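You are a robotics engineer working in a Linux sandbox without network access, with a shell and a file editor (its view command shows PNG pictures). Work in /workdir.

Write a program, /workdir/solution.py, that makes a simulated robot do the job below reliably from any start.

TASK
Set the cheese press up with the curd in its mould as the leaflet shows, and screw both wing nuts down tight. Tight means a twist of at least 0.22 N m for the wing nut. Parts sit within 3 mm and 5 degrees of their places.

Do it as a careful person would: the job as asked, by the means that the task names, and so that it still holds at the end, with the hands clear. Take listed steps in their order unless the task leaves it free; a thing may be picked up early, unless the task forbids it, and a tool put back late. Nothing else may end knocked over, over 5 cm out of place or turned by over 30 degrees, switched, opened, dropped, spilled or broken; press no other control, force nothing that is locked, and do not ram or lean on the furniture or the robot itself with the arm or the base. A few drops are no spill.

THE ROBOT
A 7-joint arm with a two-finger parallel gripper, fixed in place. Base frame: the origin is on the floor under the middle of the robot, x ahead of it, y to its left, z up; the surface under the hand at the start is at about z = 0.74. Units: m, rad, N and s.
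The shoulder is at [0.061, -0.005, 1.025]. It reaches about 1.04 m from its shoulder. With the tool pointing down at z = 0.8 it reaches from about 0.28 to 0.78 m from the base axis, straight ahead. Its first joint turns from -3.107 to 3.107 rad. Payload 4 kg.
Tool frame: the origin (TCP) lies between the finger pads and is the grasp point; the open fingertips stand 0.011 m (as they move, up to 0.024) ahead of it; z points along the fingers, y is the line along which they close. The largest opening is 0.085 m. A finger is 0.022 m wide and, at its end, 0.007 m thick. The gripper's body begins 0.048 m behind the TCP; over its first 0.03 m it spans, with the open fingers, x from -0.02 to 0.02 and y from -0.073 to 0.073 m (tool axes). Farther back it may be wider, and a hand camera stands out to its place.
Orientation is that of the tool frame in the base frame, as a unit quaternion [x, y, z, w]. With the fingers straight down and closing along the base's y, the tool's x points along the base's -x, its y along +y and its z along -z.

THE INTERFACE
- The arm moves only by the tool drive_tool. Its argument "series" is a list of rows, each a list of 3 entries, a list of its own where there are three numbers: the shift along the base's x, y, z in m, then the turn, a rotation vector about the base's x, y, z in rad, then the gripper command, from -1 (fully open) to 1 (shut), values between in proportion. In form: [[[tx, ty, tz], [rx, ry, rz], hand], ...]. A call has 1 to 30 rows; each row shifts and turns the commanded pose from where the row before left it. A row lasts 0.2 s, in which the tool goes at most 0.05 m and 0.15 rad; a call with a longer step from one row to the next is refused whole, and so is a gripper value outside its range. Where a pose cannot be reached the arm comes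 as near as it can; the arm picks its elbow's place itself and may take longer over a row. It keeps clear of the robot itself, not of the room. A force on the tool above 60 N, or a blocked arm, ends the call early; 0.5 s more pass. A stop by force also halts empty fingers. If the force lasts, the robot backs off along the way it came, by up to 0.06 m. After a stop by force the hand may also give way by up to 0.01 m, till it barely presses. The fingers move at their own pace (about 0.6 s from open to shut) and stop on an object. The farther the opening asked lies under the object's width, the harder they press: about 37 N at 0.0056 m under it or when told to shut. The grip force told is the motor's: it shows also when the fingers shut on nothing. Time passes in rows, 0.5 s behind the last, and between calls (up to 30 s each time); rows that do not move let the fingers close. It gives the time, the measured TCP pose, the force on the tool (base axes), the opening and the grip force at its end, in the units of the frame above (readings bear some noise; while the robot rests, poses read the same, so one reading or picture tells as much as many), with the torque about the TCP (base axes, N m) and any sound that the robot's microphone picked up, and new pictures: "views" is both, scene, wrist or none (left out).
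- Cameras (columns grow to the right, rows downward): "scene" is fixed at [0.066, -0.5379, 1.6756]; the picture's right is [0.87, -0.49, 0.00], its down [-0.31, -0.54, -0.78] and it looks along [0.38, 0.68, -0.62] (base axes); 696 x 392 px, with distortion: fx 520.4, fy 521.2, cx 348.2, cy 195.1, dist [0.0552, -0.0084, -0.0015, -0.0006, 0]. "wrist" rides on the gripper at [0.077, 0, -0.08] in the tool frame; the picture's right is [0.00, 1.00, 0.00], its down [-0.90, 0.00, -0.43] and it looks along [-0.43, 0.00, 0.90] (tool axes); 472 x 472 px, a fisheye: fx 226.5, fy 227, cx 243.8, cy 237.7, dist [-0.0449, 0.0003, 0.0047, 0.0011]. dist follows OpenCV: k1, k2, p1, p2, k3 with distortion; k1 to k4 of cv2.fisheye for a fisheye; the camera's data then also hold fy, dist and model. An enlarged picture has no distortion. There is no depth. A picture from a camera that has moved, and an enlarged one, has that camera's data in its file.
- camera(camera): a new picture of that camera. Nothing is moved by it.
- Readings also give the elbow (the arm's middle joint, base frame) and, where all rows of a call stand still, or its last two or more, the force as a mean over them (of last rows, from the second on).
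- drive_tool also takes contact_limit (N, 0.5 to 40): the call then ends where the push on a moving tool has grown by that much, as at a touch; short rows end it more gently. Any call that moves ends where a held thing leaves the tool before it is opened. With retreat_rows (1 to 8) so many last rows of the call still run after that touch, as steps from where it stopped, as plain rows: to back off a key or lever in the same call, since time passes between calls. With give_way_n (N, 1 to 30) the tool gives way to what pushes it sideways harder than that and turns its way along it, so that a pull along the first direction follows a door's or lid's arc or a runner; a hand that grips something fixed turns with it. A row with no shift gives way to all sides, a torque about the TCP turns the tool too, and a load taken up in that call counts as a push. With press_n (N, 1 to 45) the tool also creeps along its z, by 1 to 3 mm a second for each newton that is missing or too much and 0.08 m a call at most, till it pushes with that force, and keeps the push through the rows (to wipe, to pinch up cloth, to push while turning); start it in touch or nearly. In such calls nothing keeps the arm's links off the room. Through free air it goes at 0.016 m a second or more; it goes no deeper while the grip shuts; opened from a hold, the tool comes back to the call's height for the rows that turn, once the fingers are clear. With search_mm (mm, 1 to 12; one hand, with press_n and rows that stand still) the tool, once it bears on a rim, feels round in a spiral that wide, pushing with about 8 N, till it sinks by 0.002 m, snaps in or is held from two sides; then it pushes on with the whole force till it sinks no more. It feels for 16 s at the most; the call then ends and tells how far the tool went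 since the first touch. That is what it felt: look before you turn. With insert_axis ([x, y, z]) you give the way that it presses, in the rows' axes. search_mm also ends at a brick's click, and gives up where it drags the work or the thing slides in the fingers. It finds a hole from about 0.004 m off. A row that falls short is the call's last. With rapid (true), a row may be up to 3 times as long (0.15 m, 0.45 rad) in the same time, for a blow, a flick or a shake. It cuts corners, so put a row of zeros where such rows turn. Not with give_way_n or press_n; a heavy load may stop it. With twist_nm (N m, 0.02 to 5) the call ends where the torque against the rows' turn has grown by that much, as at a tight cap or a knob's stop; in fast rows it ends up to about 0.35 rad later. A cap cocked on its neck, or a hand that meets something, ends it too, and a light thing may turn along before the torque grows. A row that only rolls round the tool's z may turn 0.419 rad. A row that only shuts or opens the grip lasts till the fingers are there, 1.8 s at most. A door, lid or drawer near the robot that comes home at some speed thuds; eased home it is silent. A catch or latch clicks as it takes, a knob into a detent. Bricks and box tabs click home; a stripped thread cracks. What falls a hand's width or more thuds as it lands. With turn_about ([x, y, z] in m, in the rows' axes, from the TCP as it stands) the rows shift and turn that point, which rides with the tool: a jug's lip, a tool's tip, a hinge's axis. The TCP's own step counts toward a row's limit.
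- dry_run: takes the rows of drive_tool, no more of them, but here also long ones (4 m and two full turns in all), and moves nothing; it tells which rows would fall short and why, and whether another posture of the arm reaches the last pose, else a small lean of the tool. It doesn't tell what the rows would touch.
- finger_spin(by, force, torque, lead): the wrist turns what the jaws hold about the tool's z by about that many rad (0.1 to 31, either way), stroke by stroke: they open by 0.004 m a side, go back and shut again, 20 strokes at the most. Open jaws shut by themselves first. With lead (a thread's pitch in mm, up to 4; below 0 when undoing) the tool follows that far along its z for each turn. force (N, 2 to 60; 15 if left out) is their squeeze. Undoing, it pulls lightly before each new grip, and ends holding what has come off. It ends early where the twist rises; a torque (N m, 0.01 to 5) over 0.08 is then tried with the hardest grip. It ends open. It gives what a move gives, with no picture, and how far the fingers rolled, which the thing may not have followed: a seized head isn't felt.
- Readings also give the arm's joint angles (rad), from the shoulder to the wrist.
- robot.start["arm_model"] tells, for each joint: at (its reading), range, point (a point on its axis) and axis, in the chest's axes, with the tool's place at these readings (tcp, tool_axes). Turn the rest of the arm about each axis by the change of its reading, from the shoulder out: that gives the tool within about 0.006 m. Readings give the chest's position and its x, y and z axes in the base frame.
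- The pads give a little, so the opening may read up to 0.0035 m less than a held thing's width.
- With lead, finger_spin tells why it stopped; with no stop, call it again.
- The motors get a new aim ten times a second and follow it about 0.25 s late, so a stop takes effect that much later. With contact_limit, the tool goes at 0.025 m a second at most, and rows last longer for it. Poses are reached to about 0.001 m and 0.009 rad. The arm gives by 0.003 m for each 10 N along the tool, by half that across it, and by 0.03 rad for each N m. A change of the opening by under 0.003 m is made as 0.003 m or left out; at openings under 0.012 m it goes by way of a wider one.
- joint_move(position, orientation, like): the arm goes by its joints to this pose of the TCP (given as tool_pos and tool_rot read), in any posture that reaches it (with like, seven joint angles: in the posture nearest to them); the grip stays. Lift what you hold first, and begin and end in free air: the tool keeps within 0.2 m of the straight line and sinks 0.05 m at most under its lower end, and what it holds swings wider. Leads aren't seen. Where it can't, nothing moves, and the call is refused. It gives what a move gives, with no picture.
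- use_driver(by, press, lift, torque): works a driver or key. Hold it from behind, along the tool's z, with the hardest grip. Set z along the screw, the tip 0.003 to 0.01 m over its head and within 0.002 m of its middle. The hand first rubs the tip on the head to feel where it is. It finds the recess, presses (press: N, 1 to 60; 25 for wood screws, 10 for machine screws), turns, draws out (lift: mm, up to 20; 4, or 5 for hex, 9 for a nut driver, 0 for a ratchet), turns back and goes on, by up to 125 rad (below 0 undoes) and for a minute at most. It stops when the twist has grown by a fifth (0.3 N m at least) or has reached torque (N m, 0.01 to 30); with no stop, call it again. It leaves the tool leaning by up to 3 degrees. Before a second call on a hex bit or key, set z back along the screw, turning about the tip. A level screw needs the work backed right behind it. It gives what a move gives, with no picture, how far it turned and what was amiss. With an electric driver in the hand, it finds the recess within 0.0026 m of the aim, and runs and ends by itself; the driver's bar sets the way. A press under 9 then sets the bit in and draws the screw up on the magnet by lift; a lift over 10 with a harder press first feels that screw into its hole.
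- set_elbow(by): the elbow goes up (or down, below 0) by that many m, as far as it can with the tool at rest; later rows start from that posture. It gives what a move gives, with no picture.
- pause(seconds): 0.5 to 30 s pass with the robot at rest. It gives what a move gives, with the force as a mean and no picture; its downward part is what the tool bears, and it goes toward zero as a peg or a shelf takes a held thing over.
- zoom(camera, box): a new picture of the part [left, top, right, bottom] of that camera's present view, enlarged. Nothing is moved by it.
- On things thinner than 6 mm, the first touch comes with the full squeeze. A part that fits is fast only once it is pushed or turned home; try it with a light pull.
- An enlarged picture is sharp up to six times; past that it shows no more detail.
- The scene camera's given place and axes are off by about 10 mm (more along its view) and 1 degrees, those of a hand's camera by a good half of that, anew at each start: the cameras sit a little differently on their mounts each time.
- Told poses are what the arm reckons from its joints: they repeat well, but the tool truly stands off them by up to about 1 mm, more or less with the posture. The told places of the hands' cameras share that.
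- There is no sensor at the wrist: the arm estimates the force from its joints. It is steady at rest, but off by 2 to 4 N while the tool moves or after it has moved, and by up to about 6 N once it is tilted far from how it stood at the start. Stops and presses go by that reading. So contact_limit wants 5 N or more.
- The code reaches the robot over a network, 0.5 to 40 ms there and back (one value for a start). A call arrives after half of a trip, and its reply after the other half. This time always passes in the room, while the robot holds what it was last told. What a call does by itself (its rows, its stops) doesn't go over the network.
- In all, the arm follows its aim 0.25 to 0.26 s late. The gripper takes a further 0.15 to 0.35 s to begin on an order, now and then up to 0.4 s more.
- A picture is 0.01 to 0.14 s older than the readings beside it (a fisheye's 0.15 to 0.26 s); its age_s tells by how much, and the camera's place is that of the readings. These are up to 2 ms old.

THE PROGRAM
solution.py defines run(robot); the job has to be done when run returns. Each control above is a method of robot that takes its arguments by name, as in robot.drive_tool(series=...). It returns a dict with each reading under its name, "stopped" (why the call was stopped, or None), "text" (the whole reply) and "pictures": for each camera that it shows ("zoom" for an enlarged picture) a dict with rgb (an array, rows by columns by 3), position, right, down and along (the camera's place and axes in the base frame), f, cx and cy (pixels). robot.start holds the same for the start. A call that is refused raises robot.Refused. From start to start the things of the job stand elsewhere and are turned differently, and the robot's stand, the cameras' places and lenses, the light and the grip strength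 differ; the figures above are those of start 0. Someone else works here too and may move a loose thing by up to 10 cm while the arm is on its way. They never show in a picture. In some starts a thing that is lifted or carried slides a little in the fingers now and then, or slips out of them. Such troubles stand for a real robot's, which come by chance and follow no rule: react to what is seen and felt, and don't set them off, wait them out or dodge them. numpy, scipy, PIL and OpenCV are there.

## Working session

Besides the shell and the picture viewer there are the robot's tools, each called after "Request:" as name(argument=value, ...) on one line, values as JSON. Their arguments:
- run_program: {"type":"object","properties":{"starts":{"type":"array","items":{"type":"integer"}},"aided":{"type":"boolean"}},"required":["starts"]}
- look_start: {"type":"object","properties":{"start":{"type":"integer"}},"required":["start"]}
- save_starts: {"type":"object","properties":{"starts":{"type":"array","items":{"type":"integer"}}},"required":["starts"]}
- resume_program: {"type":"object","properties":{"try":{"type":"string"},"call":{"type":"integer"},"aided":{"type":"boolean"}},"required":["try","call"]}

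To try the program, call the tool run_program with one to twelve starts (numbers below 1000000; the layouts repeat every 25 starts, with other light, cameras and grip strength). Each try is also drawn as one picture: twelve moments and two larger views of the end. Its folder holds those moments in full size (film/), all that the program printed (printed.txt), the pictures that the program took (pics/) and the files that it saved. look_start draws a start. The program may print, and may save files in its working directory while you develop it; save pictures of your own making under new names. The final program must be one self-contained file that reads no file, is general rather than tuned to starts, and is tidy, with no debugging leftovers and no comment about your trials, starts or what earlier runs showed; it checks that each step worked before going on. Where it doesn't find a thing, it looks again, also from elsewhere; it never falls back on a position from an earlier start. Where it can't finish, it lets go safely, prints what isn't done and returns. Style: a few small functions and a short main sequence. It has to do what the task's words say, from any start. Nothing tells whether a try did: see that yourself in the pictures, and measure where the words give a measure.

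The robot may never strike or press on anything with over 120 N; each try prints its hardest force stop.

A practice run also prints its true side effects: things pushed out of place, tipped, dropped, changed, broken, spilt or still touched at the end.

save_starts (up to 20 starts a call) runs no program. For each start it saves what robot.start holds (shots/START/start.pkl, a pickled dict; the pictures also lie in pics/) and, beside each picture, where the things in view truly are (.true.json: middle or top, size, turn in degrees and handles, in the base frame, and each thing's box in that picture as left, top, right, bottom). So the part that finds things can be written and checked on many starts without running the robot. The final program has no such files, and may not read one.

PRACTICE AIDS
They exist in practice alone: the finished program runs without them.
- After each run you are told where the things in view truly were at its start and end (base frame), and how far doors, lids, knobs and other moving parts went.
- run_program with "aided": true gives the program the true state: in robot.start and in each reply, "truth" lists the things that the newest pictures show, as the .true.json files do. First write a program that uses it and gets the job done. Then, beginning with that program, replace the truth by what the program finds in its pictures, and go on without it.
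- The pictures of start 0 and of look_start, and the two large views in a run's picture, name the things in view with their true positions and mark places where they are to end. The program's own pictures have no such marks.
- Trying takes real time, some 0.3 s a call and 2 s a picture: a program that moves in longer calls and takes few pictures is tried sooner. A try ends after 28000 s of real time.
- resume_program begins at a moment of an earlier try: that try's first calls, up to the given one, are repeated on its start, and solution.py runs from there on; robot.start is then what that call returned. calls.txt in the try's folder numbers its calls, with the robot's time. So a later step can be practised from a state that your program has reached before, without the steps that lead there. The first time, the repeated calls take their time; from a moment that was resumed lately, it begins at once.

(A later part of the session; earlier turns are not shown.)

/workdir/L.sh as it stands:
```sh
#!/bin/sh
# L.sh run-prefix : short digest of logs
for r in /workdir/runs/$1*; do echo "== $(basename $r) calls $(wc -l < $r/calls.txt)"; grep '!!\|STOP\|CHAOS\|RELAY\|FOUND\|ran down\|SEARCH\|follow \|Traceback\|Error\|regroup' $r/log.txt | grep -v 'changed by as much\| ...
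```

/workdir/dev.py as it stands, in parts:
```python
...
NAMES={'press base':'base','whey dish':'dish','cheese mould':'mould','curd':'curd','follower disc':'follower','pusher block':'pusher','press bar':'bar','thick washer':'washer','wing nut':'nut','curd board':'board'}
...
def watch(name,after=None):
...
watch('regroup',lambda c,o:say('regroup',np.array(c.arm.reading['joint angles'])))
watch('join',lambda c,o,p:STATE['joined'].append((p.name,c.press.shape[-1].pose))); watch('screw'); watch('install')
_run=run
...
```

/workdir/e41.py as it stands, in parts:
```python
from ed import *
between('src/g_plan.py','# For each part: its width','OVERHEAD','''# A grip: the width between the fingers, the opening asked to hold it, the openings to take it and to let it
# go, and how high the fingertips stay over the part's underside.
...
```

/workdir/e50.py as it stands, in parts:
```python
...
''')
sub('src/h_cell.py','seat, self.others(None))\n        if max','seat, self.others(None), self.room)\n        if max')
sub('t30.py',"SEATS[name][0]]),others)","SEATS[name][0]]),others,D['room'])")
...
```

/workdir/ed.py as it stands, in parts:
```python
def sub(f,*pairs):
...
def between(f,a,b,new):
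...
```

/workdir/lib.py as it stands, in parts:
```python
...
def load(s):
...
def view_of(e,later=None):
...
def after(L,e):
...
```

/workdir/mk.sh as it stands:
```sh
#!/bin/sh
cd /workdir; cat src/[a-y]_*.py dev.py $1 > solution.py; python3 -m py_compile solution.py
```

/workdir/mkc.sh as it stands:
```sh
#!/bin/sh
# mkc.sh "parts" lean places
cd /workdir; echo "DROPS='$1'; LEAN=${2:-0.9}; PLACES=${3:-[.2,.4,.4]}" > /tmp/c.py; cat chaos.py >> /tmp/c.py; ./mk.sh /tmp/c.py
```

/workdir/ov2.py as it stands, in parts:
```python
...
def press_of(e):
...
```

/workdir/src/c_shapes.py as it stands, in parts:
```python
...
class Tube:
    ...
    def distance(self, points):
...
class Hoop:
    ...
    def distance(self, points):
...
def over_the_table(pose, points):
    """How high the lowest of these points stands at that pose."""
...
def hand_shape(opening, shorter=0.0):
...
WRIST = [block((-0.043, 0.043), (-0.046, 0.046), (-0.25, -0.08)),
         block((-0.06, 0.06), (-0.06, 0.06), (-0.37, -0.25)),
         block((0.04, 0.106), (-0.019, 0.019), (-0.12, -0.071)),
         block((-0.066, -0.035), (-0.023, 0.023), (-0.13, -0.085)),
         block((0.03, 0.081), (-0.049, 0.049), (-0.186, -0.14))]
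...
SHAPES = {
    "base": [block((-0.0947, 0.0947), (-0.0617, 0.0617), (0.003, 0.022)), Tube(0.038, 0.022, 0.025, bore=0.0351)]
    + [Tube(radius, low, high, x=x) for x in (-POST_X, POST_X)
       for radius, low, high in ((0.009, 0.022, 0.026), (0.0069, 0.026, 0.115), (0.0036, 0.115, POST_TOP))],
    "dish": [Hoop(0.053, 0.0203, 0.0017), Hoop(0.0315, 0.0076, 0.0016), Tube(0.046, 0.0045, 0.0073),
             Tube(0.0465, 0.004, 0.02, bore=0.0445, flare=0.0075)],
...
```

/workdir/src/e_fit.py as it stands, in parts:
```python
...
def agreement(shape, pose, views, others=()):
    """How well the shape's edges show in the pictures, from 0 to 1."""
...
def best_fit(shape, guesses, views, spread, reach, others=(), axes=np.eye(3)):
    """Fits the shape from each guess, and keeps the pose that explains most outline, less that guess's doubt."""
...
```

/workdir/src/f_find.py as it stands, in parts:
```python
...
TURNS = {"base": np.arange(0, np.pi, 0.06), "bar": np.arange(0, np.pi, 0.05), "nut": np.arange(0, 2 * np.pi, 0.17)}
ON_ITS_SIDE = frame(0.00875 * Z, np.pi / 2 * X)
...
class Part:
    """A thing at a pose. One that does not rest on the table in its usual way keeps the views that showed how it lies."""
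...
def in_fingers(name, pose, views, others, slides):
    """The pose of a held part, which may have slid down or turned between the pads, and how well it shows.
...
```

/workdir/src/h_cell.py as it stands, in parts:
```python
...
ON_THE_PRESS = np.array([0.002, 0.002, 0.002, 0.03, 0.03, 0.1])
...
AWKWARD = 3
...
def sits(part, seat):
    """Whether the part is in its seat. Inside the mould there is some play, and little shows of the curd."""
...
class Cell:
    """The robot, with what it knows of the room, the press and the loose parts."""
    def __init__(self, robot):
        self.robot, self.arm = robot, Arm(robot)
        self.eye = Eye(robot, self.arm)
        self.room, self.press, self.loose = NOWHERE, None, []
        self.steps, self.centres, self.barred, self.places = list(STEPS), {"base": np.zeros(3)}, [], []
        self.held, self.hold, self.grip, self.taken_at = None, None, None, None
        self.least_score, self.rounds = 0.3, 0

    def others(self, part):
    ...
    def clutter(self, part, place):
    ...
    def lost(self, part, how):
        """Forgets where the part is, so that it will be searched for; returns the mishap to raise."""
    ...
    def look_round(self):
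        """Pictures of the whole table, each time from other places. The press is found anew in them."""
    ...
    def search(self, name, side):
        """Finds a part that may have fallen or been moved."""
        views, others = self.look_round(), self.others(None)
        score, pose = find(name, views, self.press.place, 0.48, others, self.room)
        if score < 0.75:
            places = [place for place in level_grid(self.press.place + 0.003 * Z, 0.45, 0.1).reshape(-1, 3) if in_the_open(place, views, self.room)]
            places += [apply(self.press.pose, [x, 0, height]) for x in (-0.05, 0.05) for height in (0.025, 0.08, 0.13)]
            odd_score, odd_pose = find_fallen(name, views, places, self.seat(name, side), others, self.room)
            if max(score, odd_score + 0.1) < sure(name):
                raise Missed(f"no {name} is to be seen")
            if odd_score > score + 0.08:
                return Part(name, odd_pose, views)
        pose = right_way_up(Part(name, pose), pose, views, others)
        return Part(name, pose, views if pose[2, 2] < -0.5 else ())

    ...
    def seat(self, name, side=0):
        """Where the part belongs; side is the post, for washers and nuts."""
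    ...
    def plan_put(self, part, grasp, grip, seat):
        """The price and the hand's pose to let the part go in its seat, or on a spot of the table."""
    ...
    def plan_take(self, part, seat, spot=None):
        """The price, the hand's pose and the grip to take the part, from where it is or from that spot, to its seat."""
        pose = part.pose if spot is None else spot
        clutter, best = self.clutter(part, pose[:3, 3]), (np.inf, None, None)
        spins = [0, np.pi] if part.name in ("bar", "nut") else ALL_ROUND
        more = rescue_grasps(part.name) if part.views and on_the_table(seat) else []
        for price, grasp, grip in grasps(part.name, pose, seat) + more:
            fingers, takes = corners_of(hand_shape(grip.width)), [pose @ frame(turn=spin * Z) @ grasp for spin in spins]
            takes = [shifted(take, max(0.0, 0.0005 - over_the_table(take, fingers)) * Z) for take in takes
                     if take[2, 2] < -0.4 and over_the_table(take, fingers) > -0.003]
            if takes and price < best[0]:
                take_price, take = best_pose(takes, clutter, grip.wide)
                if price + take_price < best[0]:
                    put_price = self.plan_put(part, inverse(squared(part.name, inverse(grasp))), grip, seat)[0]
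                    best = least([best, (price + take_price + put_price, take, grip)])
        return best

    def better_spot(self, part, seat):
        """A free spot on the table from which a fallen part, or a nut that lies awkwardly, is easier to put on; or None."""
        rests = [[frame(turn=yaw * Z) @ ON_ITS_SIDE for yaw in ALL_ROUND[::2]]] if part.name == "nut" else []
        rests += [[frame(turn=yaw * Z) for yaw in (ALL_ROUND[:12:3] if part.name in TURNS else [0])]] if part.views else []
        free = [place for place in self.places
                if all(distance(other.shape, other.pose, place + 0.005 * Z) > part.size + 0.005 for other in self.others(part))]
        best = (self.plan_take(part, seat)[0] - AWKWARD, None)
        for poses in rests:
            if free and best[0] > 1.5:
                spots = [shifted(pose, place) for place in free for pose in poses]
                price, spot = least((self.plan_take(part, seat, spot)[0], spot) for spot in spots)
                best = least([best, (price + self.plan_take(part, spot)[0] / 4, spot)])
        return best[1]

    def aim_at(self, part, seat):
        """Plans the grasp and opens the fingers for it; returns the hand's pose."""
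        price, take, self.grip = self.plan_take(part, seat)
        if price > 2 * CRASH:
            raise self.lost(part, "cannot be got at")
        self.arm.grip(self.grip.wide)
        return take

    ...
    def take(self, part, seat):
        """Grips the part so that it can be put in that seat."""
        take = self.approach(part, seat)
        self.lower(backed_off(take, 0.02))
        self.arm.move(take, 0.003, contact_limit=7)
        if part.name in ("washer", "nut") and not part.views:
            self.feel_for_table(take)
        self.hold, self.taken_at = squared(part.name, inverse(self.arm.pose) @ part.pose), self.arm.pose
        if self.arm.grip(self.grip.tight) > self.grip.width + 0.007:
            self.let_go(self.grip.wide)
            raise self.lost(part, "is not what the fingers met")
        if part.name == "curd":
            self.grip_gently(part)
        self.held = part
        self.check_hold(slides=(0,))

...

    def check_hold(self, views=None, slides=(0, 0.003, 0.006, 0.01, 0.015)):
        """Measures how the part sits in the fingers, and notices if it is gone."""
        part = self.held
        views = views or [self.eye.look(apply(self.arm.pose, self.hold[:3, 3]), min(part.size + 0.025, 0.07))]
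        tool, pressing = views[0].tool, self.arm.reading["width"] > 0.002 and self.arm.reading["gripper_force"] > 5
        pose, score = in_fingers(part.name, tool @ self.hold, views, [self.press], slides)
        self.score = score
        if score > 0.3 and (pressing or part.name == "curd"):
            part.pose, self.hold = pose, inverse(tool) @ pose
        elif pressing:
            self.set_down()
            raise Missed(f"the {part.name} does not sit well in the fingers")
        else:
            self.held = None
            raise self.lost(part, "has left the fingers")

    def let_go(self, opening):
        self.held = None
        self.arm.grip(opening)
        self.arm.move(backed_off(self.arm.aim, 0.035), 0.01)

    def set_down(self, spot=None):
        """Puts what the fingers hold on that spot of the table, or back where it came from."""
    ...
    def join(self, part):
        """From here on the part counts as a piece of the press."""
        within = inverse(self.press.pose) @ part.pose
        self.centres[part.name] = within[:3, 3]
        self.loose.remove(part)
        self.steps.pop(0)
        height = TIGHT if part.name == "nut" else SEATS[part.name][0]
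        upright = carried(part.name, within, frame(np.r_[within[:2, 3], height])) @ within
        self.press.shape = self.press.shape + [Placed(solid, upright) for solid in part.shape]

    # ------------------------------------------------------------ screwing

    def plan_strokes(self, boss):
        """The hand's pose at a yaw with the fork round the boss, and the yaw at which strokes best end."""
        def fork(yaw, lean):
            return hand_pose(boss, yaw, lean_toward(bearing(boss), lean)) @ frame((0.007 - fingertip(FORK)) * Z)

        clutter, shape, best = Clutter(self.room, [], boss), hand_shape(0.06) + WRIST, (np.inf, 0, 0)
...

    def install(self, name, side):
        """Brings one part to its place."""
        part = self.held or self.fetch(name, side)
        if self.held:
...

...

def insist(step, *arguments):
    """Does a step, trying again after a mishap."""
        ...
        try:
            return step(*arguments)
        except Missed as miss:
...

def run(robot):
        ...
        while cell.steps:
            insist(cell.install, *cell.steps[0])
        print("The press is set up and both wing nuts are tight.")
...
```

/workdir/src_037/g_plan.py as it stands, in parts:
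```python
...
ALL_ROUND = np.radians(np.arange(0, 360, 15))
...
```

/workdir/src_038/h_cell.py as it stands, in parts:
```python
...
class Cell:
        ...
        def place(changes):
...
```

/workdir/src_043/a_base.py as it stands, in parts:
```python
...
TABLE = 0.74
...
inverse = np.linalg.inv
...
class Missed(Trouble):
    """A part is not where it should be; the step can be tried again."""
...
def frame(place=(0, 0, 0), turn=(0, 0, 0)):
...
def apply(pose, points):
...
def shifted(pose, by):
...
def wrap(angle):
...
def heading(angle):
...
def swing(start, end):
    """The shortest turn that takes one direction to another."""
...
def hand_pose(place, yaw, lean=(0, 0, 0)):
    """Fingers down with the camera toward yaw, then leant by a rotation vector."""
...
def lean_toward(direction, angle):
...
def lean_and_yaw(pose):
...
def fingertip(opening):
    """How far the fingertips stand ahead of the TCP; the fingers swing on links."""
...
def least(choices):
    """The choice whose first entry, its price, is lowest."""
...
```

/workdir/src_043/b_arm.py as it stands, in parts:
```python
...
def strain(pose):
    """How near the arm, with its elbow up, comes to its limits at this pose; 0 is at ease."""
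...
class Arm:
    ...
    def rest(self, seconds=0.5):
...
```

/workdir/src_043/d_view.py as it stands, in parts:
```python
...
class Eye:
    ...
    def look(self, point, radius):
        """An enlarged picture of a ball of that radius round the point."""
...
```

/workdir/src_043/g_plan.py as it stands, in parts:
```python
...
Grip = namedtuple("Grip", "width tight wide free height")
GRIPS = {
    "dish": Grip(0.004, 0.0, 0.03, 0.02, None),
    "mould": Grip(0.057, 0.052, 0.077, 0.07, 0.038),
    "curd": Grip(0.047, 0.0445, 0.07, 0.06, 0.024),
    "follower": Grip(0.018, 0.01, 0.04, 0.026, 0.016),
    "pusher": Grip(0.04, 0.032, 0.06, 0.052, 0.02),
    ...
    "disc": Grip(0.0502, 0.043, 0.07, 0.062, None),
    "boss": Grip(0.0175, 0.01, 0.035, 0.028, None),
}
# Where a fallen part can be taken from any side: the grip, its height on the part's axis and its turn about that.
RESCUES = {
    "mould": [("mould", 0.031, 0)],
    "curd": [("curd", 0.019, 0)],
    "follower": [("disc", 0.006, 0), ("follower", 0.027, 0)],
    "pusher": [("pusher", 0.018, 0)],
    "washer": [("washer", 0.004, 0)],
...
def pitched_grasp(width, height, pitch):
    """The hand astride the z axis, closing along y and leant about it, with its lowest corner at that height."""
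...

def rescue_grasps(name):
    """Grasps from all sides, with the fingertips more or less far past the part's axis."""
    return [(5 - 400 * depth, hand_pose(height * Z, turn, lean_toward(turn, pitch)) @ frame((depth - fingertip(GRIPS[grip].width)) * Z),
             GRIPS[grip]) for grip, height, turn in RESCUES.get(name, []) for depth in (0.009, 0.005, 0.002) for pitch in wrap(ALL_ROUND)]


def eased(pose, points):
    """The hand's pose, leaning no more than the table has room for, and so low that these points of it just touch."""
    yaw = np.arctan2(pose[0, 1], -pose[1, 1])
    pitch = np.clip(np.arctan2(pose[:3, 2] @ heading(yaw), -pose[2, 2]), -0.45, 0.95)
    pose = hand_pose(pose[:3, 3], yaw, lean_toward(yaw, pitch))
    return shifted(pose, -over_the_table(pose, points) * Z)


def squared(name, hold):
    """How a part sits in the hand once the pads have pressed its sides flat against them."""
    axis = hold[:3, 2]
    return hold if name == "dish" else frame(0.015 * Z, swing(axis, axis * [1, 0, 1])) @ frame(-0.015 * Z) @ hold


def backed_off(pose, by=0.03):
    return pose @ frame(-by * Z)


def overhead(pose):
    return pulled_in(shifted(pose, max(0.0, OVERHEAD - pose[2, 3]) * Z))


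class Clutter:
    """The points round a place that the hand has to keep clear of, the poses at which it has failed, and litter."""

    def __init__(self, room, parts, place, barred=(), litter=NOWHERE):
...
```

```bash
cd /workdir; W=190 ./L.sh 044 | awk '!/cannot be got|FOUND bar odd|no curd/ || ++n[$3 $4 $5]<3'
```

```text
== 044_start101 calls 731
 95   follow 0.18 base 0.85 err [-0.1  0.8 -0.5] tilt 0/0
 95 !! line_up the press was not where it had been 0.69  []
194 CHAOS curd d 147 h 214
196 !! check_hold the curd has left the fingers -0.00  [([0.694, 0.535, 0.759], 0)]
217 FOUND curd usual base 0.58 curd 0.94 [694.9 536.1 740.6] err [0.6 0.6 0.5] tilt 2/0
349 CHAOS bar d 0 h 206
351 !! check_hold the bar has left the fingers 0.29  [([0.646, 0.352, 0.864], 0)]
373 FOUND bar odd base 0.41 bar 0.09 fallen 0.85 (226 s) [645.8 352.6 854.7] err [-0.2  0.5 -0.3] tilt 1/0
426 !! check_hold the washer has left the fingers 0.02  [([0.605, 0.294, 0.877], 0), ([0.582, 0.152, 0.744], 0)]
448 FOUND washer usual base 0.43 washer 0.94 [582.  152.1 739.5] err [-0.   0.1 -0.5] tilt 0/0
601    STOP  row 3: the arm was blocked[1.8, -1.2, 1.5] [0.31, 0.26, 0.11]
601 !! put the arm stopped: stopped in row 3: the arm was blocked[]
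604 !! check_hold the nut has left the fingers 0.02  [([0.606, 0.293, 0.892], 0), ([0.533, 0.424, 0.748], 90)]
626 FOUND nut usual base 0.39 nut 0.62 fallen 0.63 (70 s) [536.6 435.5 748.4] err [0.3 0.5 0.4] tilt 90/90
== 044_start106 calls 996
148 CHAOS curd d 57 h 229
150 !! check_hold the curd has left the fingers 0.15  [([0.523, 0.523, 0.764], 91)]
171 FOUND curd odd base 0.55 curd 0.52 fallen 0.83 (41 s) [526.6 542.4 765.8] err [0.  0.7 1.6] tilt 91/91
171   RELAY [48.  56.3 74. ] up 1.0
201 !! check_hold the curd has left the fingers 0.17  [([0.529, 0.524, 0.771], 91)]
224 FOUND curd usual base 0.54 curd 0.94 [539.3 543.5 741. ] err [  9.9  19.  -11. ] tilt 2/91
321 !! check_hold the pusher has left the fingers 0.14  [([0.389, 0.062, 0.758], 180)]
343 FOUND pusher odd base 0.51 pusher 0.78 [389.8  62.1 775.9] err [ 0.8  0.1 -0.1] tilt 180/180
343   RELAY [61.9 19.7 74. ] up 1.0
386 FOUND pusher odd base 0.51 pusher 0.44 fallen 0.59 (32 s) [625.  182.4 760.5] err [0.  0.4 0.4] tilt 90/90
386   RELAY [61.9 19.7 74. ] up 1.0
426 FOUND pusher usual base 0.51 pusher 0.80 [622.8 184.5 739.2] err [ 1.8  0.5 -0.8] tilt 0/0
443 !! check_hold the pusher has left the fingers 0.18  [([0.498, 0.177, 0.758], 180)]
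465 FOUND pusher odd base 0.53 pusher 0.80 [498.3 178.2 776.1] err [0.3 1.2 0.1] tilt 180/180
465   RELAY [61.9 19.7 74. ] up 1.0
507 FOUND pusher odd base 0.53 pusher 0.34 fallen 0.62 (33 s) [615.3 185.3 760.4] err [0.2 1.3 0.7] tilt 89/90
507   RELAY [61.9 19.7 74. ] up 1.0
547 FOUND pusher usual base 0.53 pusher 0.81 [617.7 180.5 739.4] err [ 1.7  0.5 -0.6] tilt 0/0
599 CHAOS bar d 147 h 126
601 !! check_hold the bar has left the fingers 0.17  [([0.41, 0.383, 0.749], 0)]
623 FOUND bar usual base 0.50 bar 0.84 [410.3 384.1 740. ] err [ 0.3  1.1 -0. ] tilt 0/0
765    SEARCH
835   RELAY [41.3 38.4 74.9] up 0.0
877 !! check_hold the nut has left the fingers 0.04  [([0.411, 0.446, 0.752], 0), ([0.579, 0.313, 0.892], 0)]
899 FOUND nut odd base 0.36 nut 0.00 fallen 0.54 (93 s) [411.5 447.3 739.8] err [ 0.4  1.5 -0.7] tilt 1/0
== 044_start109 calls 657
146 CHAOS curd d 156 h 158
148 !! check_hold the curd has left the fingers 0.01  [([0.455, -0.525, 0.759], 0)]
170 FOUND curd usual base 0.56 curd 0.94 [ 457.5 -525.6  740. ] err [ 2.2 -0.4 -0. ] tilt 1/0
235 !! inspect the curd is not on the press 0.07  [([0.311, -0.576, 0.837], 39)]
257 FOUND curd odd base 0.55 curd 0.00 fallen 0.95 (40 s) [ 324.2 -577.2  822.5] err [ 1.2 -1.3  0.3] tilt 39/39
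350 !! check_hold the pusher has left the fingers 0.10  [([0.41, -0.434, 0.758], 0)]
372 FOUND pusher usual base 0.54 pusher 0.79 [ 410.7 -434.8  740.2] err [ 0.7 -0.8  0.2] tilt 0/0
423 CHAOS bar d 189 h 185
425 !! check_hold the bar has left the fingers 0.13  [([0.631, -0.51, 0.755], 90)]
447 FOUND bar odd base 0.52 bar 0.37 fallen 0.81 (235 s) [ 642.1 -509.7  755.6] err [ 2.2 -0.9  0.3] tilt 92/90
447 !! take the bar cannot be got at 0.13  [([0.631, -0.51, 0.755], 90)]
468 !! take the bar cannot be got at 0.13  [([0.631, -0.51, 0.755], 90)]
== 044_start112 calls 420
150 CHAOS curd d 21 h 229
152 !! check_hold the curd has left the fingers 0.12  [([0.68, 0.609, 0.764], 91)]
173 FOUND curd odd base 0.53 curd 0.48 fallen 0.81 (33 s) [680.3 626.8 764.3] err [ 2.2 -1.1  0.1] tilt 91/91
173   RELAY [49.2 61.5 74. ] up 1.0
204 !! check_hold the curd has left the fingers 0.26  [([0.683, 0.611, 0.773], 90)]
226 !! search no curd is to be seen 0.26 base 0.53 curd 0.00 fallen 0.24 (31 s) [([0.577, 0.335, 1.051], 97)]
247 !! search no curd is to be seen 0.26 base 0.49 curd 0.22 fallen 0.19 (32 s) [([0.55, 0.397, 1.051], 97)]
415 FOUND curd odd base 0.50 curd 0.13 fallen 0.37 (30 s) [634.3  10.5 765.7] err [  78.  -378.8 -286.9] tilt 95/94
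415   RELAY [49.2 61.5 74. ] up 1.0
420 !! sight the curd is not where it was 0.26  [([0.603, 0.032, 0.766], 90)]
```

```bash
cd /workdir && export OMP_NUM_THREADS=1 && f() { awk -v a=$2 -v b=$3 '$1>=a && $1<=b' runs/$1/log.txt | sed 's/drive_tool stopped in//; s/; the commanded pose[^[]*//' | cut -c1-170; }; f 044_start112 173 204; f 044_start101 47 100; f 044_start109 217 236; S=0.62 PRESS=1 python3 ov2.py 4 044_start106:201 044_start112:204 044_start101:70 044_start101:66 044_start109:215 044_start109:222 044_start109:232 044_start109:235
```

```text
173 FOUND curd odd base 0.53 curd 0.48 fallen 0.81 (33 s) [680.3 626.8 764.3] err [ 2.2 -1.1  0.1] tilt 91/91
173 choose curd  err [ 2.2 -1.1  0.1] tilt 91/91
173   RELAY [49.2 61.5 74. ] up 1.0
173   plan curd price 22.68 take 42/-130 w 47
178   sight  moved 1.7 err [ 1.3 -0.2  1.2] tilt 91/91
178   plan curd price 20.98 take 49/58 w 47
184   sight  moved 0.7 err [ 2.   0.1 -0. ] tilt 92/91
202   gentle 44.50 45.10 [False, False] [1.9, 2.2, 2.5, 2.4, 2.0, 2.4, 2.1, 2.2, 1.9, 2.3]
204 !! check_hold the curd has left the fingers 0.26  [([0.683, 0.611, 0.773], 90)]
 48 survey base 0.79 dish 0.81 mould 0.74 curd 0.96 bar 0.90 follower 0.85 washer 0.94 washer 0.87 nut 0.65 nut 0.44 pusher 0.79 board 0.93 room 3889 mount [ 77.2  -0.1 -
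 48 choose dish  err [-1.2  0.2  0.4] tilt 0/0
 48   plan dish price 4.87 take 26/92 w 4
 52   sight dish 0.70 moved 1.2 err [-0.   0.3  0.6] tilt 0/0
 52   plan dish price 4.97 take 26/92 w 4
 57   sight dish 0.76 moved 0.2 err [-0.   0.4  0.4] tilt 0/0
 62   hold 0.73 slid [-0.3  1.9  0.2] [ 0.4  0.  -0. ] err [0.8 0.2 0.8] tilt 0/0
 62   took w 3.6 g 26.4 [ 0.4  1.2 -0.7  1.1  1.   0.7  1. ]
 67   hold 0.69 slid [ 8.8 -1.8  0.6] [-0.3 11.1 -0. ] err [0.4 3.7 4.6] tilt 10/7
 71    STOP  row 5: the force on the tool changed by as much as was asked[-0.7, -2.0, 3.4] [0.15, -0.04, 0.08]
 73 set down
 95   follow 0.18 base 0.85 err [-0.1  0.8 -0.5] tilt 0/0
 95 !! line_up the press was not where it had been 0.69  []
 95 choose dish  err [-5.3 -1.5 -0.6] tilt 10/0
 95   plan dish price 3.01 take 28/95 w 4
 99   sight dish 0.73 moved 6.6 err [-0.2  0.1  0.5] tilt 0/0
 99   plan dish price 3.02 take 26/108 w 4
220   hold 0.87 slid [-2.  -0.1  0.7] [-0.1 -5.  -0.3] err [-2.2 -0.5 -5.6] tilt 5/19
220   line 0.80 [  1.8   0.8 -68.4] [ 0.1  4.7 -0. ]
222    STOP  row 12: the force on the tool changed by as much as was asked[-0.2, -2.7, 2.9] [0.52, -0.3, 0.05]
226   hold 0.80 slid [2.  0.1 9.5] [0.4 7.9 0. ] err [ -4.6   0.3 -13. ] tilt 8/17
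226   line 0.69 [ -2.5  -0.9 -59. ] [ 0.4 -7.8  0. ]
230   put 16/-116 [-1.1  1.1 -0.1  0.6  0.3  1.6 -2.2]
235 !! inspect the curd is not on the press 0.07  [([0.311, -0.576, 0.837], 39)]
```

View /workdir/pics/m.png

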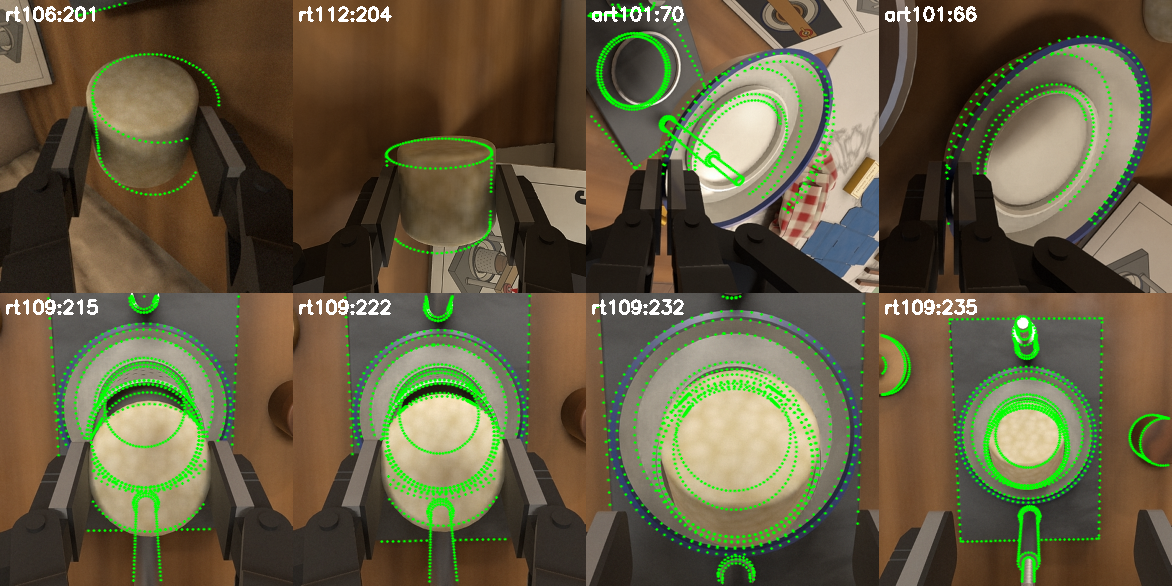

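```bash
cd /workdir && export OMP_NUM_THREADS=1 && python3 - <<'E'
from ed import *
between('src/g_plan.py','def rescue_grasps','def backed_off','''def rescue_grasps(name):
    """Grasps from all sides, with the fingertips more or less far past the part's axis; the bar's are across its thickness."""
    if name == "bar":
        return [(0, frame(0.009 * Z, side * np.pi / 2 * X) @ pitched_grasp(0.018, -0.004, pitch), GRIPS["edge"])
                for side in (-1, 1) for pitch in (0, 0.35)]
    return [(5 - 400 * depth, hand_pose(height * Z, turn, lean_toward(turn, pitch)) @ frame((depth - fingertip(GRIPS[grip].width)) * Z),
             GRIPS[grip]) for grip, height, turn in RESCUES.get(name, []) for depth in (0.009, 0.005, 0.002) for pitch in wrap(ALL_ROUND)]


def eased(pose, points):
    """The hand's pose, leaning no more than the table has room for, and so low that these points of it just touch."""
    if abs(pose[2, 1]) > 0.7:
        lean, yaw = lean_and_yaw(pose)
        lean *= 0.8 / np.linalg.norm(lean)
    else:
        yaw = np.arctan2(pose[0, 1], -pose[1, 1])
        lean = lean_toward(yaw, np.clip(np.arctan2(pose[:3, 2] @ heading(yaw), -pose[2, 2]), -0.45, 0.95))
    pose = hand_pose(pose[:3, 3], yaw, lean)
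    return shifted(pose, -over_the_table(pose, points) * Z)


def squared(part, hold):
    """How a part sits in the hand once the pads have pressed its sides flat and brought it to their middle."""
    if part.name == "dish":
        return hold
    axis = hold[:3, 2]
    hold = frame(0.015 * Z, swing(axis, axis * (Y if abs(axis[1]) > 0.7 else X + Z))) @ frame(-0.015 * Z) @ hold
    return shifted(hold, -apply(hold, part.middle)[1] * Y)


''')
sub('src/g_plan.py','''    "boss": Grip(0.0175, 0.01, 0.035, 0.028, None),
''','''    "boss": Grip(0.0175, 0.01, 0.035, 0.028, None),
    "edge": Grip(0.018, 0.01, 0.04, 0.026, None),
''')
sub('src/h_cell.py','squared(part.name, ','squared(part, ')
between('src/h_cell.py','    def better_spot','    def aim_at','''    def free_spots(self, part, poses):
        """These poses of the part, at each known place on the table where there is room for it."""
        for spot in [shifted(pose, place) for place in self.places for pose in poses]:
            points = apply(spot, part.points)
            gaps = [distance(other.shape, other.pose, points).min() for other in self.others(part)]
            if min(gaps) > 0.012 and cdist(points, self.room).min(initial=1) > 0.03:
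                yield spot

    def better_spot(self, part, seat):
        """A free spot on the table from which a fallen part, or a nut that lies awkwardly, is easier to put on; or None."""
        rests = [[frame(turn=yaw * Z) @ ON_ITS_SIDE for yaw in ALL_ROUND[::2]]] if part.name == "nut" else []
        rests += [[frame(turn=yaw * Z) for yaw in (ALL_ROUND[:12:2] if part.name in TURNS else [0])]] if part.views else []
        best = (self.plan_take(part, seat)[0] - AWKWARD, None)
        for poses in rests:
            spots = list(self.free_spots(part, poses))
            if spots and best[0] > 1.5:
                choices = sorted(((self.plan_take(part, seat, spot)[0], spot) for spot in spots), key=lambda choice: choice[0])
                best = least([best] + [(price + self.plan_take(part, spot)[0] / 4, spot) for price, spot in choices[:3]])
        return best[1]

''')
between('src/h_cell.py','    def check_hold','    def let_go','''    def pressing(self):
        """Whether the fingers press on something; the light grip on the curd shows only in a mean."""
        forces = [self.arm.reading["gripper_force"]]
        if forces[0] < 5:
            forces = [self.arm.rest()["gripper_force"] for _ in range(5)]
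        return self.arm.reading["width"] > 0.002 and np.mean(forces) > 0.6

    def check_hold(self, views=None, fresh=False):
        """Measures how the part sits in the fingers, where it may have slid unless the grip is fresh; notices if it is gone."""
        part = self.held
        views = views or [self.eye.look(apply(self.arm.pose, self.hold[:3, 3]), min(part.size + 0.025, 0.07))]
        tool, slides = views[0].tool, (0,) if fresh else (0, 0.003, 0.006, 0.01, 0.015)
        pose, score = in_fingers(part.name, tool @ self.hold, views, [self.press], slides)
        self.score = score
        if not (part.name == "curd" and score > 0.3 or self.pressing()):
            self.held = None
            raise self.lost(part, "has left the fingers")
        if score > 0.3:
            part.pose, self.hold = pose, inverse(tool) @ pose
        elif not fresh:
            self.set_down()
            raise Missed(f"the {part.name} does not sit well in the fingers")

''')
sub('src/h_cell.py','self.check_hold(slides=(0,))','self.check_hold(fresh=True)',
'''        views, others = self.look_round(), self.others(None)
''','''        views, others = self.look_round(), self.others(None)
        self.check_last(views)
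''',
'''        self.steps.pop(0)
''','''        self.last = self.steps.pop(0), within, self.press.shape
''',
'''    # ------------------------------------------------------------ screwing
''','''    def check_last(self, views):
        """A part that fell may have knocked the dish or the empty mould from its seat; then that step is to be done again."""
        if self.last and self.last[0][0] in ("dish", "mould"):
            step, within, shape = self.last
            part, under = Part(step[0], self.press.pose @ within), copy(self.press)
            under.shape = shape
            part.pose = best_fit(part.shape, [(0, part.pose)], views, ON_THE_PRESS, 0.002, [under])
            if agreement(part.shape, part.pose, views, [under]) < 0.4 or not sits(part, self.seat(*step)):
                self.press, self.last, self.steps = under, None, [step] + self.steps
                raise Missed(f"the {part.name} has left its seat")

    # ------------------------------------------------------------ screwing
''',
'self.least_score, self.rounds = 0.3, 0','self.least_score, self.rounds, self.last = 0.3, 0, None',
'''    def install(self, name, side):
        """Brings one part to its place."""
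''','''    def install(self):
        """Brings the next part to its place."""
        name, side = self.steps[0]
''','insist(cell.install, *cell.steps[0])','insist(cell.install)','def insist(step, *arguments):','def insist(step):','step(*arguments)','step()')
sub('dev.py',"watch('screw');","watch('check_last',lambda c,o,v:STATE['joined'].__setitem__(slice(10-len(c.steps),None),[])); watch('screw');")
E
cat > t42.py <<'E'
from lib import *
from ov2 import press_of
def cell_at(run,n):
    D=pickle.load(open(f'runs/{run}/log.pkl','rb')); L=D['log']; e=[x for x in L if x['n']<=n][-1]; nx=after(L,e)
    c=Cell.__new__(Cell); c.room=D['room']; c.press=press_of(e); c.loose=[Part(k,P) for k,P in nx['loose']]; c.barred=[]; c.centres={k:np.zeros(3) for k in SHAPES}
    first=[x for x in L if x['loose']][0]; c.places=[np.r_[P[:2,3],TABLE] for k,P in first['loose'] if k in("pusher","follower","bar","mould","dish")]
    return c,L,e
if __name__=='__main__':
    for run,n in (('044_start112',173),('044_start106',171),('044_start101',217),('044_start109',170),('043_start77',119)):
        c,L,e=cell_at(run,n); V=[view_of(x) for x in L if x['n']<=n][-7:]; k,W=e['press'][2][-1]
        under=copy(c.press); under.shape=c.press.shape[:-len(SHAPES[k])]
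        p=best_fit(SHAPES[k],[(0,c.press.pose@W)],V,ON_THE_PRESS,.002,[under]); print(run,k,agreement(SHAPES[k],p,V,[under]),sits(Part(k,p),c.seat(k)),(p-c.seat(k))[:3,3]*1e3,[(t['centre'],t['tilt']) for t in e['truth'] if NAMES.get(t['name'])==k])
    for run,n in (('044_start112',204),('044_start106',201)):
        c,L,e=cell_at(run,n); v=view_of(e); P=Part('curd',np.eye(4))
        for h in (e['held'][1],squared(P,e['held'][1])):
            p,s=in_fingers('curd',v.tool@h,[v],[c.press],(0,)); print(run,h[:3,3]*1e3,s,(apply(p,.019*Z)-[t['centre'] for t in e['truth'] if t['name']=='curd'][0])*1e3)
    c,L,e=cell_at('044_start109',447); part=Part('bar',frame([.631,-.51,.755],np.radians(98)*Z)@frame(turn=np.pi/2*X)@frame(-.009*Z),[1]); c.loose=[p for p in c.loose if p.name!='bar']+[part]
    t=time.process_time(); spot=c.better_spot(part,c.seat('bar')); print(spot,time.process_time()-t)
    price,take,grip=c.plan_take(part,spot); print(price,take,c.plan_put(part,inverse(part.pose)@take,grip,spot))
E
python3 t42.py
```

```text
044_start112 mould 0.17323106860716636 False [-0.89 -3.02  1.76] [([0.534, 0.436, 0.807], 68)]
044_start106 mould 0.7505050840620673 True [ 1.   -0.4  -0.06] [([0.558, 0.381, 0.799], 0)]
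044_start101 mould 0.7792389379404294 True [ 0.74  0.01 -0.35] [([0.646, 0.353, 0.799], 0)]
044_start109 mould 0.8339858799906616 True [ 0.19 -0.76 -0.72] [([0.312, -0.576, 0.799], 0)]
043_start77 dish 0.786932356497072 True [ 0.84  1.31 -0.33] [([0.578, 0.337, 0.773], 0)]
044_start112 [15.76 -3.05 26.19] 0.2644036566721585 [-0.7  -0.72 -2.84]
044_start112 [15.76  0.   26.19] 0.7352666574698549 [ 1.61  0.23 -0.52]
044_start106 [-16.42   3.63  25.62] 0.16882395197768937 [-5.55 -0.47 -0.11]
044_start106 [-16.42   0.    25.62] 0.724595188662505 [-2.   -1.51  3.04]
[[ 1.    0.    0.    0.32]
 [ 0.    1.    0.   -0.46]
 [ 0.    0.    1.    0.74]
 [ 0.    0.    0.    1.  ]] 0.8397495690000003
114.96261157950782 [[ 0.13 -0.99  0.05  0.63]
 [-0.93 -0.14 -0.34 -0.51]
 [ 0.34  0.   -0.94  0.78]
 [ 0.    0.    0.    1.  ]] (np.float64(11.305835499038174), array([[-0.94,  0.24, -0.25,  0.32],
       [ 0.34,  0.65, -0.67, -0.44],
       [-0.  , -0.72, -0.7 ,  0.79],
       [ 0.  ,  0.  ,  0.  ,  1.  ]]))
```

```bash
cd /workdir && export OMP_NUM_THREADS=1 && cat > t43.py <<'E'
from t42 import *
c,L,e=cell_at('044_start109',447); part=Part('bar',frame([.631,-.51,.755],np.radians(98)*Z)@frame(turn=np.pi/2*X)@frame(-.009*Z),[1]); c.loose=[p for p in c.loose if p.name!='bar']+[part]
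spot=c.better_spot(part,c.seat('bar')); price,take,grip=c.plan_take(part,spot)
R=c.room; print(price,R[cdist(R,[part.place])[:,0].argsort()[:3]], c.clutter(part,part.place).gaps(hand_shape(grip.wide)+WRIST,take)[[0,-1]],strain(take))
E
python3 t43.py; S=0.8 python3 ov2.py 2 044_start109:428 044_start109:431
```

```text
114.96261157950782 [[ 0.66 -0.5   0.76]
 [ 0.66 -0.49  0.76]
 [ 0.66 -0.5   0.74]] [-0.05  0.09] 0.0
```

View /workdir/pics/m.png

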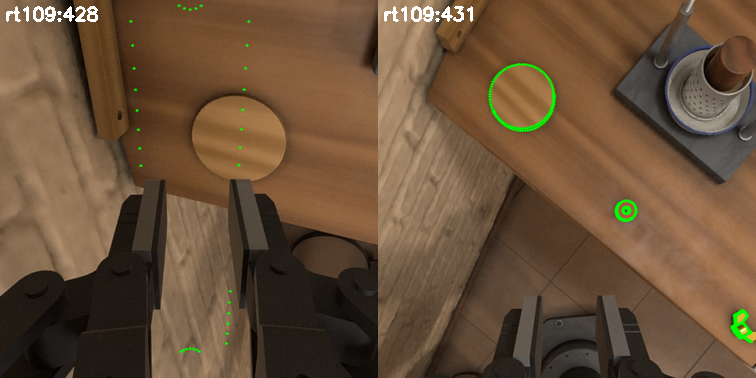

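```bash
cd /workdir && ./mkc.sh "curd bar" 0.5 "[.35,.35,.3]"
```

```text
(no output)
```

Request:
run_program(starts=[112,102,108,110], aided=true)

```text
start 112: the program ran to its end; ended at 1585 s after 735 calls; force stops 0; side effects: none; picture: runs/045_start112/film.png
truly, at the start (base frame, m): press base middle [0.552, 0.41, 0.816], turned 168.0 degrees; whey dish middle [0.617, 0.569, 0.751], turned 6.0 degrees; cheese mould middle [0.491, 0.614, 0.77], turned -123.0 degrees; curd middle [0.335, 0.585, 0.763], turned 159.0 degrees; follower disc middle [0.586, 0.225, 0.758], turned -87.0 degrees; pusher block middle [0.361, 0.187, 0.758], turned 55.0 degrees; press bar middle [0.408, 0.36, 0.749], turned 85.0 degrees; thick washer middle [0.646, 0.234, 0.744], turned -26.0 degrees; thick washer middle [0.463, 0.194, 0.744], turned -40.0 degrees; wing nut middle [0.707, 0.139, 0.748], turned 11.0 degrees; wing nut middle [0.466, 0.119, 0.748], turned -138.0 degrees; tea towel middle [0.52, -0.057, 0.76], its own corners [[0.36, -0.069, 0.741], [0.51, -0.119, 0.741], [0.615, 0.028, 0.741], [0.563, -0.011, 0.768]], 20% lying open
truly, at the end (base frame, m): press base middle [0.552, 0.41, 0.816], turned 168.0 degrees; whey dish middle [0.551, 0.409, 0.773], turned 54.0 degrees; cheese mould middle [0.551, 0.408, 0.799], turned -168.0 degrees; curd middle [0.55, 0.408, 0.788], turned -133.0 degrees; follower disc middle [0.552, 0.409, 0.825], turned -86.0 degrees; pusher block middle [0.553, 0.409, 0.837], turned 104.0 degrees; press bar middle [0.552, 0.41, 0.864], turned -12.0 degrees; thick washer middle [0.622, 0.395, 0.877], turned -53.0 degrees; thick washer middle [0.481, 0.424, 0.877], turned -158.0 degrees; wing nut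 middle [0.622, 0.395, 0.892], turned -173.0 degrees; wing nut middle [0.481, 0.424, 0.892], turned -170.0 degrees; curd board middle [0.383, 0.55, 0.744], turned 90.0 degrees; cheese press leaflet middle [0.793, 0.405, 0.873], turned -91.0 degrees
truly, parts that move: blue mailer left inner wall turns from 90 (shut) to 0 (open) degrees: -0 at the start, -0 to -0 on the way, -0 at the end; blue mailer left wall top turns from 90 (shut) to 0 (open) degrees: -0 at the start, -0 to -0 on the way, -0 at the end
the curd has left the fingers; trying again
the bar has left the fingers; trying again
The press is set up and both wing nuts are tight.
cpu 252

start 102: the program ran to its end; ended at 1781 s after 846 calls; force stops 0; side effects: none; picture: runs/045_start102/film.png
truly, at the start (base frame, m): press base middle [0.578, 0.336, 0.816], turned -172.0 degrees; whey dish middle [0.547, 0.526, 0.751], turned -21.0 degrees; cheese mould middle [0.543, 0.647, 0.77], turned -71.0 degrees; curd middle [0.367, 0.524, 0.764], turned 9.0 degrees; follower disc middle [0.435, 0.301, 0.758], turned 0.0 degrees; pusher block middle [0.454, 0.21, 0.758], turned 90.0 degrees; press bar middle [0.351, 0.32, 0.749], turned 75.0 degrees; thick washer middle [0.426, 0.387, 0.744], turned 177.0 degrees; thick washer middle [0.597, 0.153, 0.744], turned 46.0 degrees; wing nut middle [0.597, 0.216, 0.748], turned -62.0 degrees; wing nut middle [0.679, 0.126, 0.748], turned -125.0 degrees; tea towel middle [0.52, -0.057, 0.76], its own corners [[0.36, -0.069, 0.741], [0.51, -0.119, 0.741], [0.615, 0.028, 0.741], [0.563, -0.011, 0.768]], 20% lying open; blue mailer left inner wall middle [0.459, -0.253, 0.741], turned to -0.0 degrees (shut 90.0, open 0.0); fudge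 box middle [0.635, -0.245, 0.75], turned -2.0 degrees; blue mailer left wall top middle [0.459, -0.288, 0.741], turned to -0.0 degrees (shut 90.0, open 0.0); blue mailer left outer wall middle [0.459, -0.324, 0.741], turned to -0.0 degrees (shut 90.0, open 0.0)
truly, at the end (base frame, m): press base middle [0.578, 0.337, 0.816], turned -172.0 degrees; whey dish middle [0.578, 0.335, 0.773], turned -74.0 degrees; cheese mould middle [0.578, 0.336, 0.799], turned -62.0 degrees; follower disc middle [0.577, 0.336, 0.825], turned -102.0 degrees; pusher block middle [0.577, 0.337, 0.837], turned 127.0 degrees; press bar middle [0.578, 0.337, 0.864], turned 8.0 degrees; thick washer middle [0.506, 0.327, 0.877], turned -178.0 degrees; thick washer middle [0.649, 0.347, 0.877], turned -6.0 degrees; wing nut middle [0.506, 0.327, 0.892], turned -155.0 degrees; wing nut middle [0.649, 0.346, 0.892], turned 37.0 degrees; cheese press leaflet middle [0.799, 0.407, 0.873], turned -91.0 degrees; curd board middle [0.396, 0.476, 0.744], turned 84.0 degrees
truly, parts that move: blue mailer left inner wall turns from 90 (shut) to 0 (open) degrees: -0 at the start, -0 to -0 on the way, -0 at the end; blue mailer left wall top turns from 90 (shut) to 0 (open) degrees: -0 at the start, -0 to -0 on the way, -0 at the end; blue mailer left outer wall turns from 90 (shut) to 0 (open) degrees: -0 at the start, -0 to -0 on the way, -0 at the end
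the curd has left the fingers; trying again
the bar has left the fingers; trying again
The press is set up and both wing nuts are tight.
cpu 471

start 108: the program ran to its end; ended at 1405 s after 695 calls; force stops 0; side effects: none; picture: runs/045_start108/film.png
truly, at the start (base frame, m): press base middle [0.629, 0.418, 0.816], turned -90.0 degrees; whey dish middle [0.662, 0.644, 0.751], turned -176.0 degrees; cheese mould middle [0.479, 0.49, 0.77], turned -66.0 degrees; curd middle [0.469, 0.589, 0.767], turned -167.0 degrees; follower disc middle [0.647, 0.252, 0.758], turned -131.0 degrees; pusher block middle [0.488, 0.283, 0.758], turned -168.0 degrees; press bar middle [0.401, 0.429, 0.749], turned -88.0 degrees; thick washer middle [0.77, 0.165, 0.744], turned 17.0 degrees; thick washer middle [0.489, 0.342, 0.744], turned -102.0 degrees; wing nut middle [0.571, 0.263, 0.748], turned 83.0 degrees; wing nut middle [0.431, 0.223, 0.748], turned 9.0 degrees
truly, at the end (base frame, m): press base middle [0.628, 0.418, 0.816], turned -90.0 degrees; whey dish middle [0.627, 0.418, 0.773], turned 154.0 degrees; cheese mould middle [0.628, 0.419, 0.799], turned 25.0 degrees; follower disc middle [0.628, 0.418, 0.825], turned -86.0 degrees; pusher block middle [0.628, 0.418, 0.837], turned -123.0 degrees; press bar middle [0.629, 0.418, 0.864], turned -90.0 degrees; thick washer middle [0.629, 0.49, 0.877], turned 19.0 degrees; thick washer middle [0.628, 0.346, 0.877], turned 59.0 degrees; wing nut middle [0.628, 0.346, 0.892], turned 177.0 degrees; wing nut middle [0.629, 0.49, 0.892], turned 53.0 degrees; cheese press leaflet middle [0.847, 0.43, 0.873], turned -90.0 degrees; curd board middle [0.444, 0.607, 0.744], turned 81.0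 degrees
truly, parts that move: blue mailer left inner wall turns from 90 (shut) to 0 (open) degrees: -0 at the start, -0 to -0 on the way, -0 at the end
the curd has left the fingers; trying again
the bar has left the fingers; trying again
the bar has left the fingers; trying again
The press is set up and both wing nuts are tight.
cpu 130

start 110: the program ran to its end; ended at 1555 s after 740 calls; force stops 0; side effects: none; picture: runs/045_start110/film.png
truly, at the start (base frame, m): press base middle [0.539, 0.27, 0.816], turned -91.0 degrees; whey dish middle [0.591, 0.49, 0.751], turned -98.0 degrees; cheese mould middle [0.476, 0.492, 0.77], turned -81.0 degrees; curd middle [0.338, 0.495, 0.763], turned 134.0 degrees; follower disc middle [0.59, 0.111, 0.758], turned 83.0 degrees; pusher block middle [0.625, 0.035, 0.758], turned -53.0 degrees; press bar middle [0.388, 0.258, 0.749], turned -90.0 degrees; thick washer middle [0.437, 0.361, 0.744], turned -17.0 degrees; thick washer middle [0.563, 0.022, 0.744], turned -10.0 degrees; wing nut middle [0.408, 0.051, 0.748], turned 88.0 degrees; wing nut middle [0.482, 0.111, 0.748], turned 65.0 degrees; cheese press leaflet middle [0.778, 0.207, 0.873], turned -87.0 degrees
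truly, at the end (base frame, m): press base middle [0.539, 0.27, 0.816], turned -91.0 degrees; whey dish middle [0.54, 0.271, 0.773], turned -40.0 degrees; cheese mould middle [0.54, 0.271, 0.799], turned -130.0 degrees; follower disc middle [0.54, 0.271, 0.825], turned 172.0 degrees; pusher block middle [0.54, 0.271, 0.837], turned 157.0 degrees; press bar middle [0.539, 0.271, 0.864], turned 88.0 degrees; thick washer middle [0.541, 0.342, 0.877], turned 176.0 degrees; thick washer middle [0.538, 0.199, 0.877], turned 3.0 degrees; wing nut middle [0.541, 0.342, 0.892], turned 179.0 degrees; wing nut middle [0.538, 0.198, 0.892], turned -173.0 degrees; curd board middle [0.383, 0.45, 0.744], turned 90.0 degrees; cheese press leaflet middle [0.778, 0.207, 0.873], turned -87.0 degrees
truly, parts that move: blue mailer left inner wall turns from 90 (shut) to 0 (open) degrees: -0 at the start, -0 to -0 on the way, -0 at the end; blue mailer left outer wall turns from 90 (shut) to 0 (open) degrees: -0 at the start, -0 to -0 on the way, -0 at the end
the arm stopped: stopped in row 4: the force on the tool changed by as much as was asked; the commanded pose now lies on the row's line, as far along as the tool got; trying again
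the curd has left the fingers; trying again
the bar has left the fingers; trying again
the washer is not where it was; trying again
The press is set up and both wing nuts are tight.
cpu 204
```

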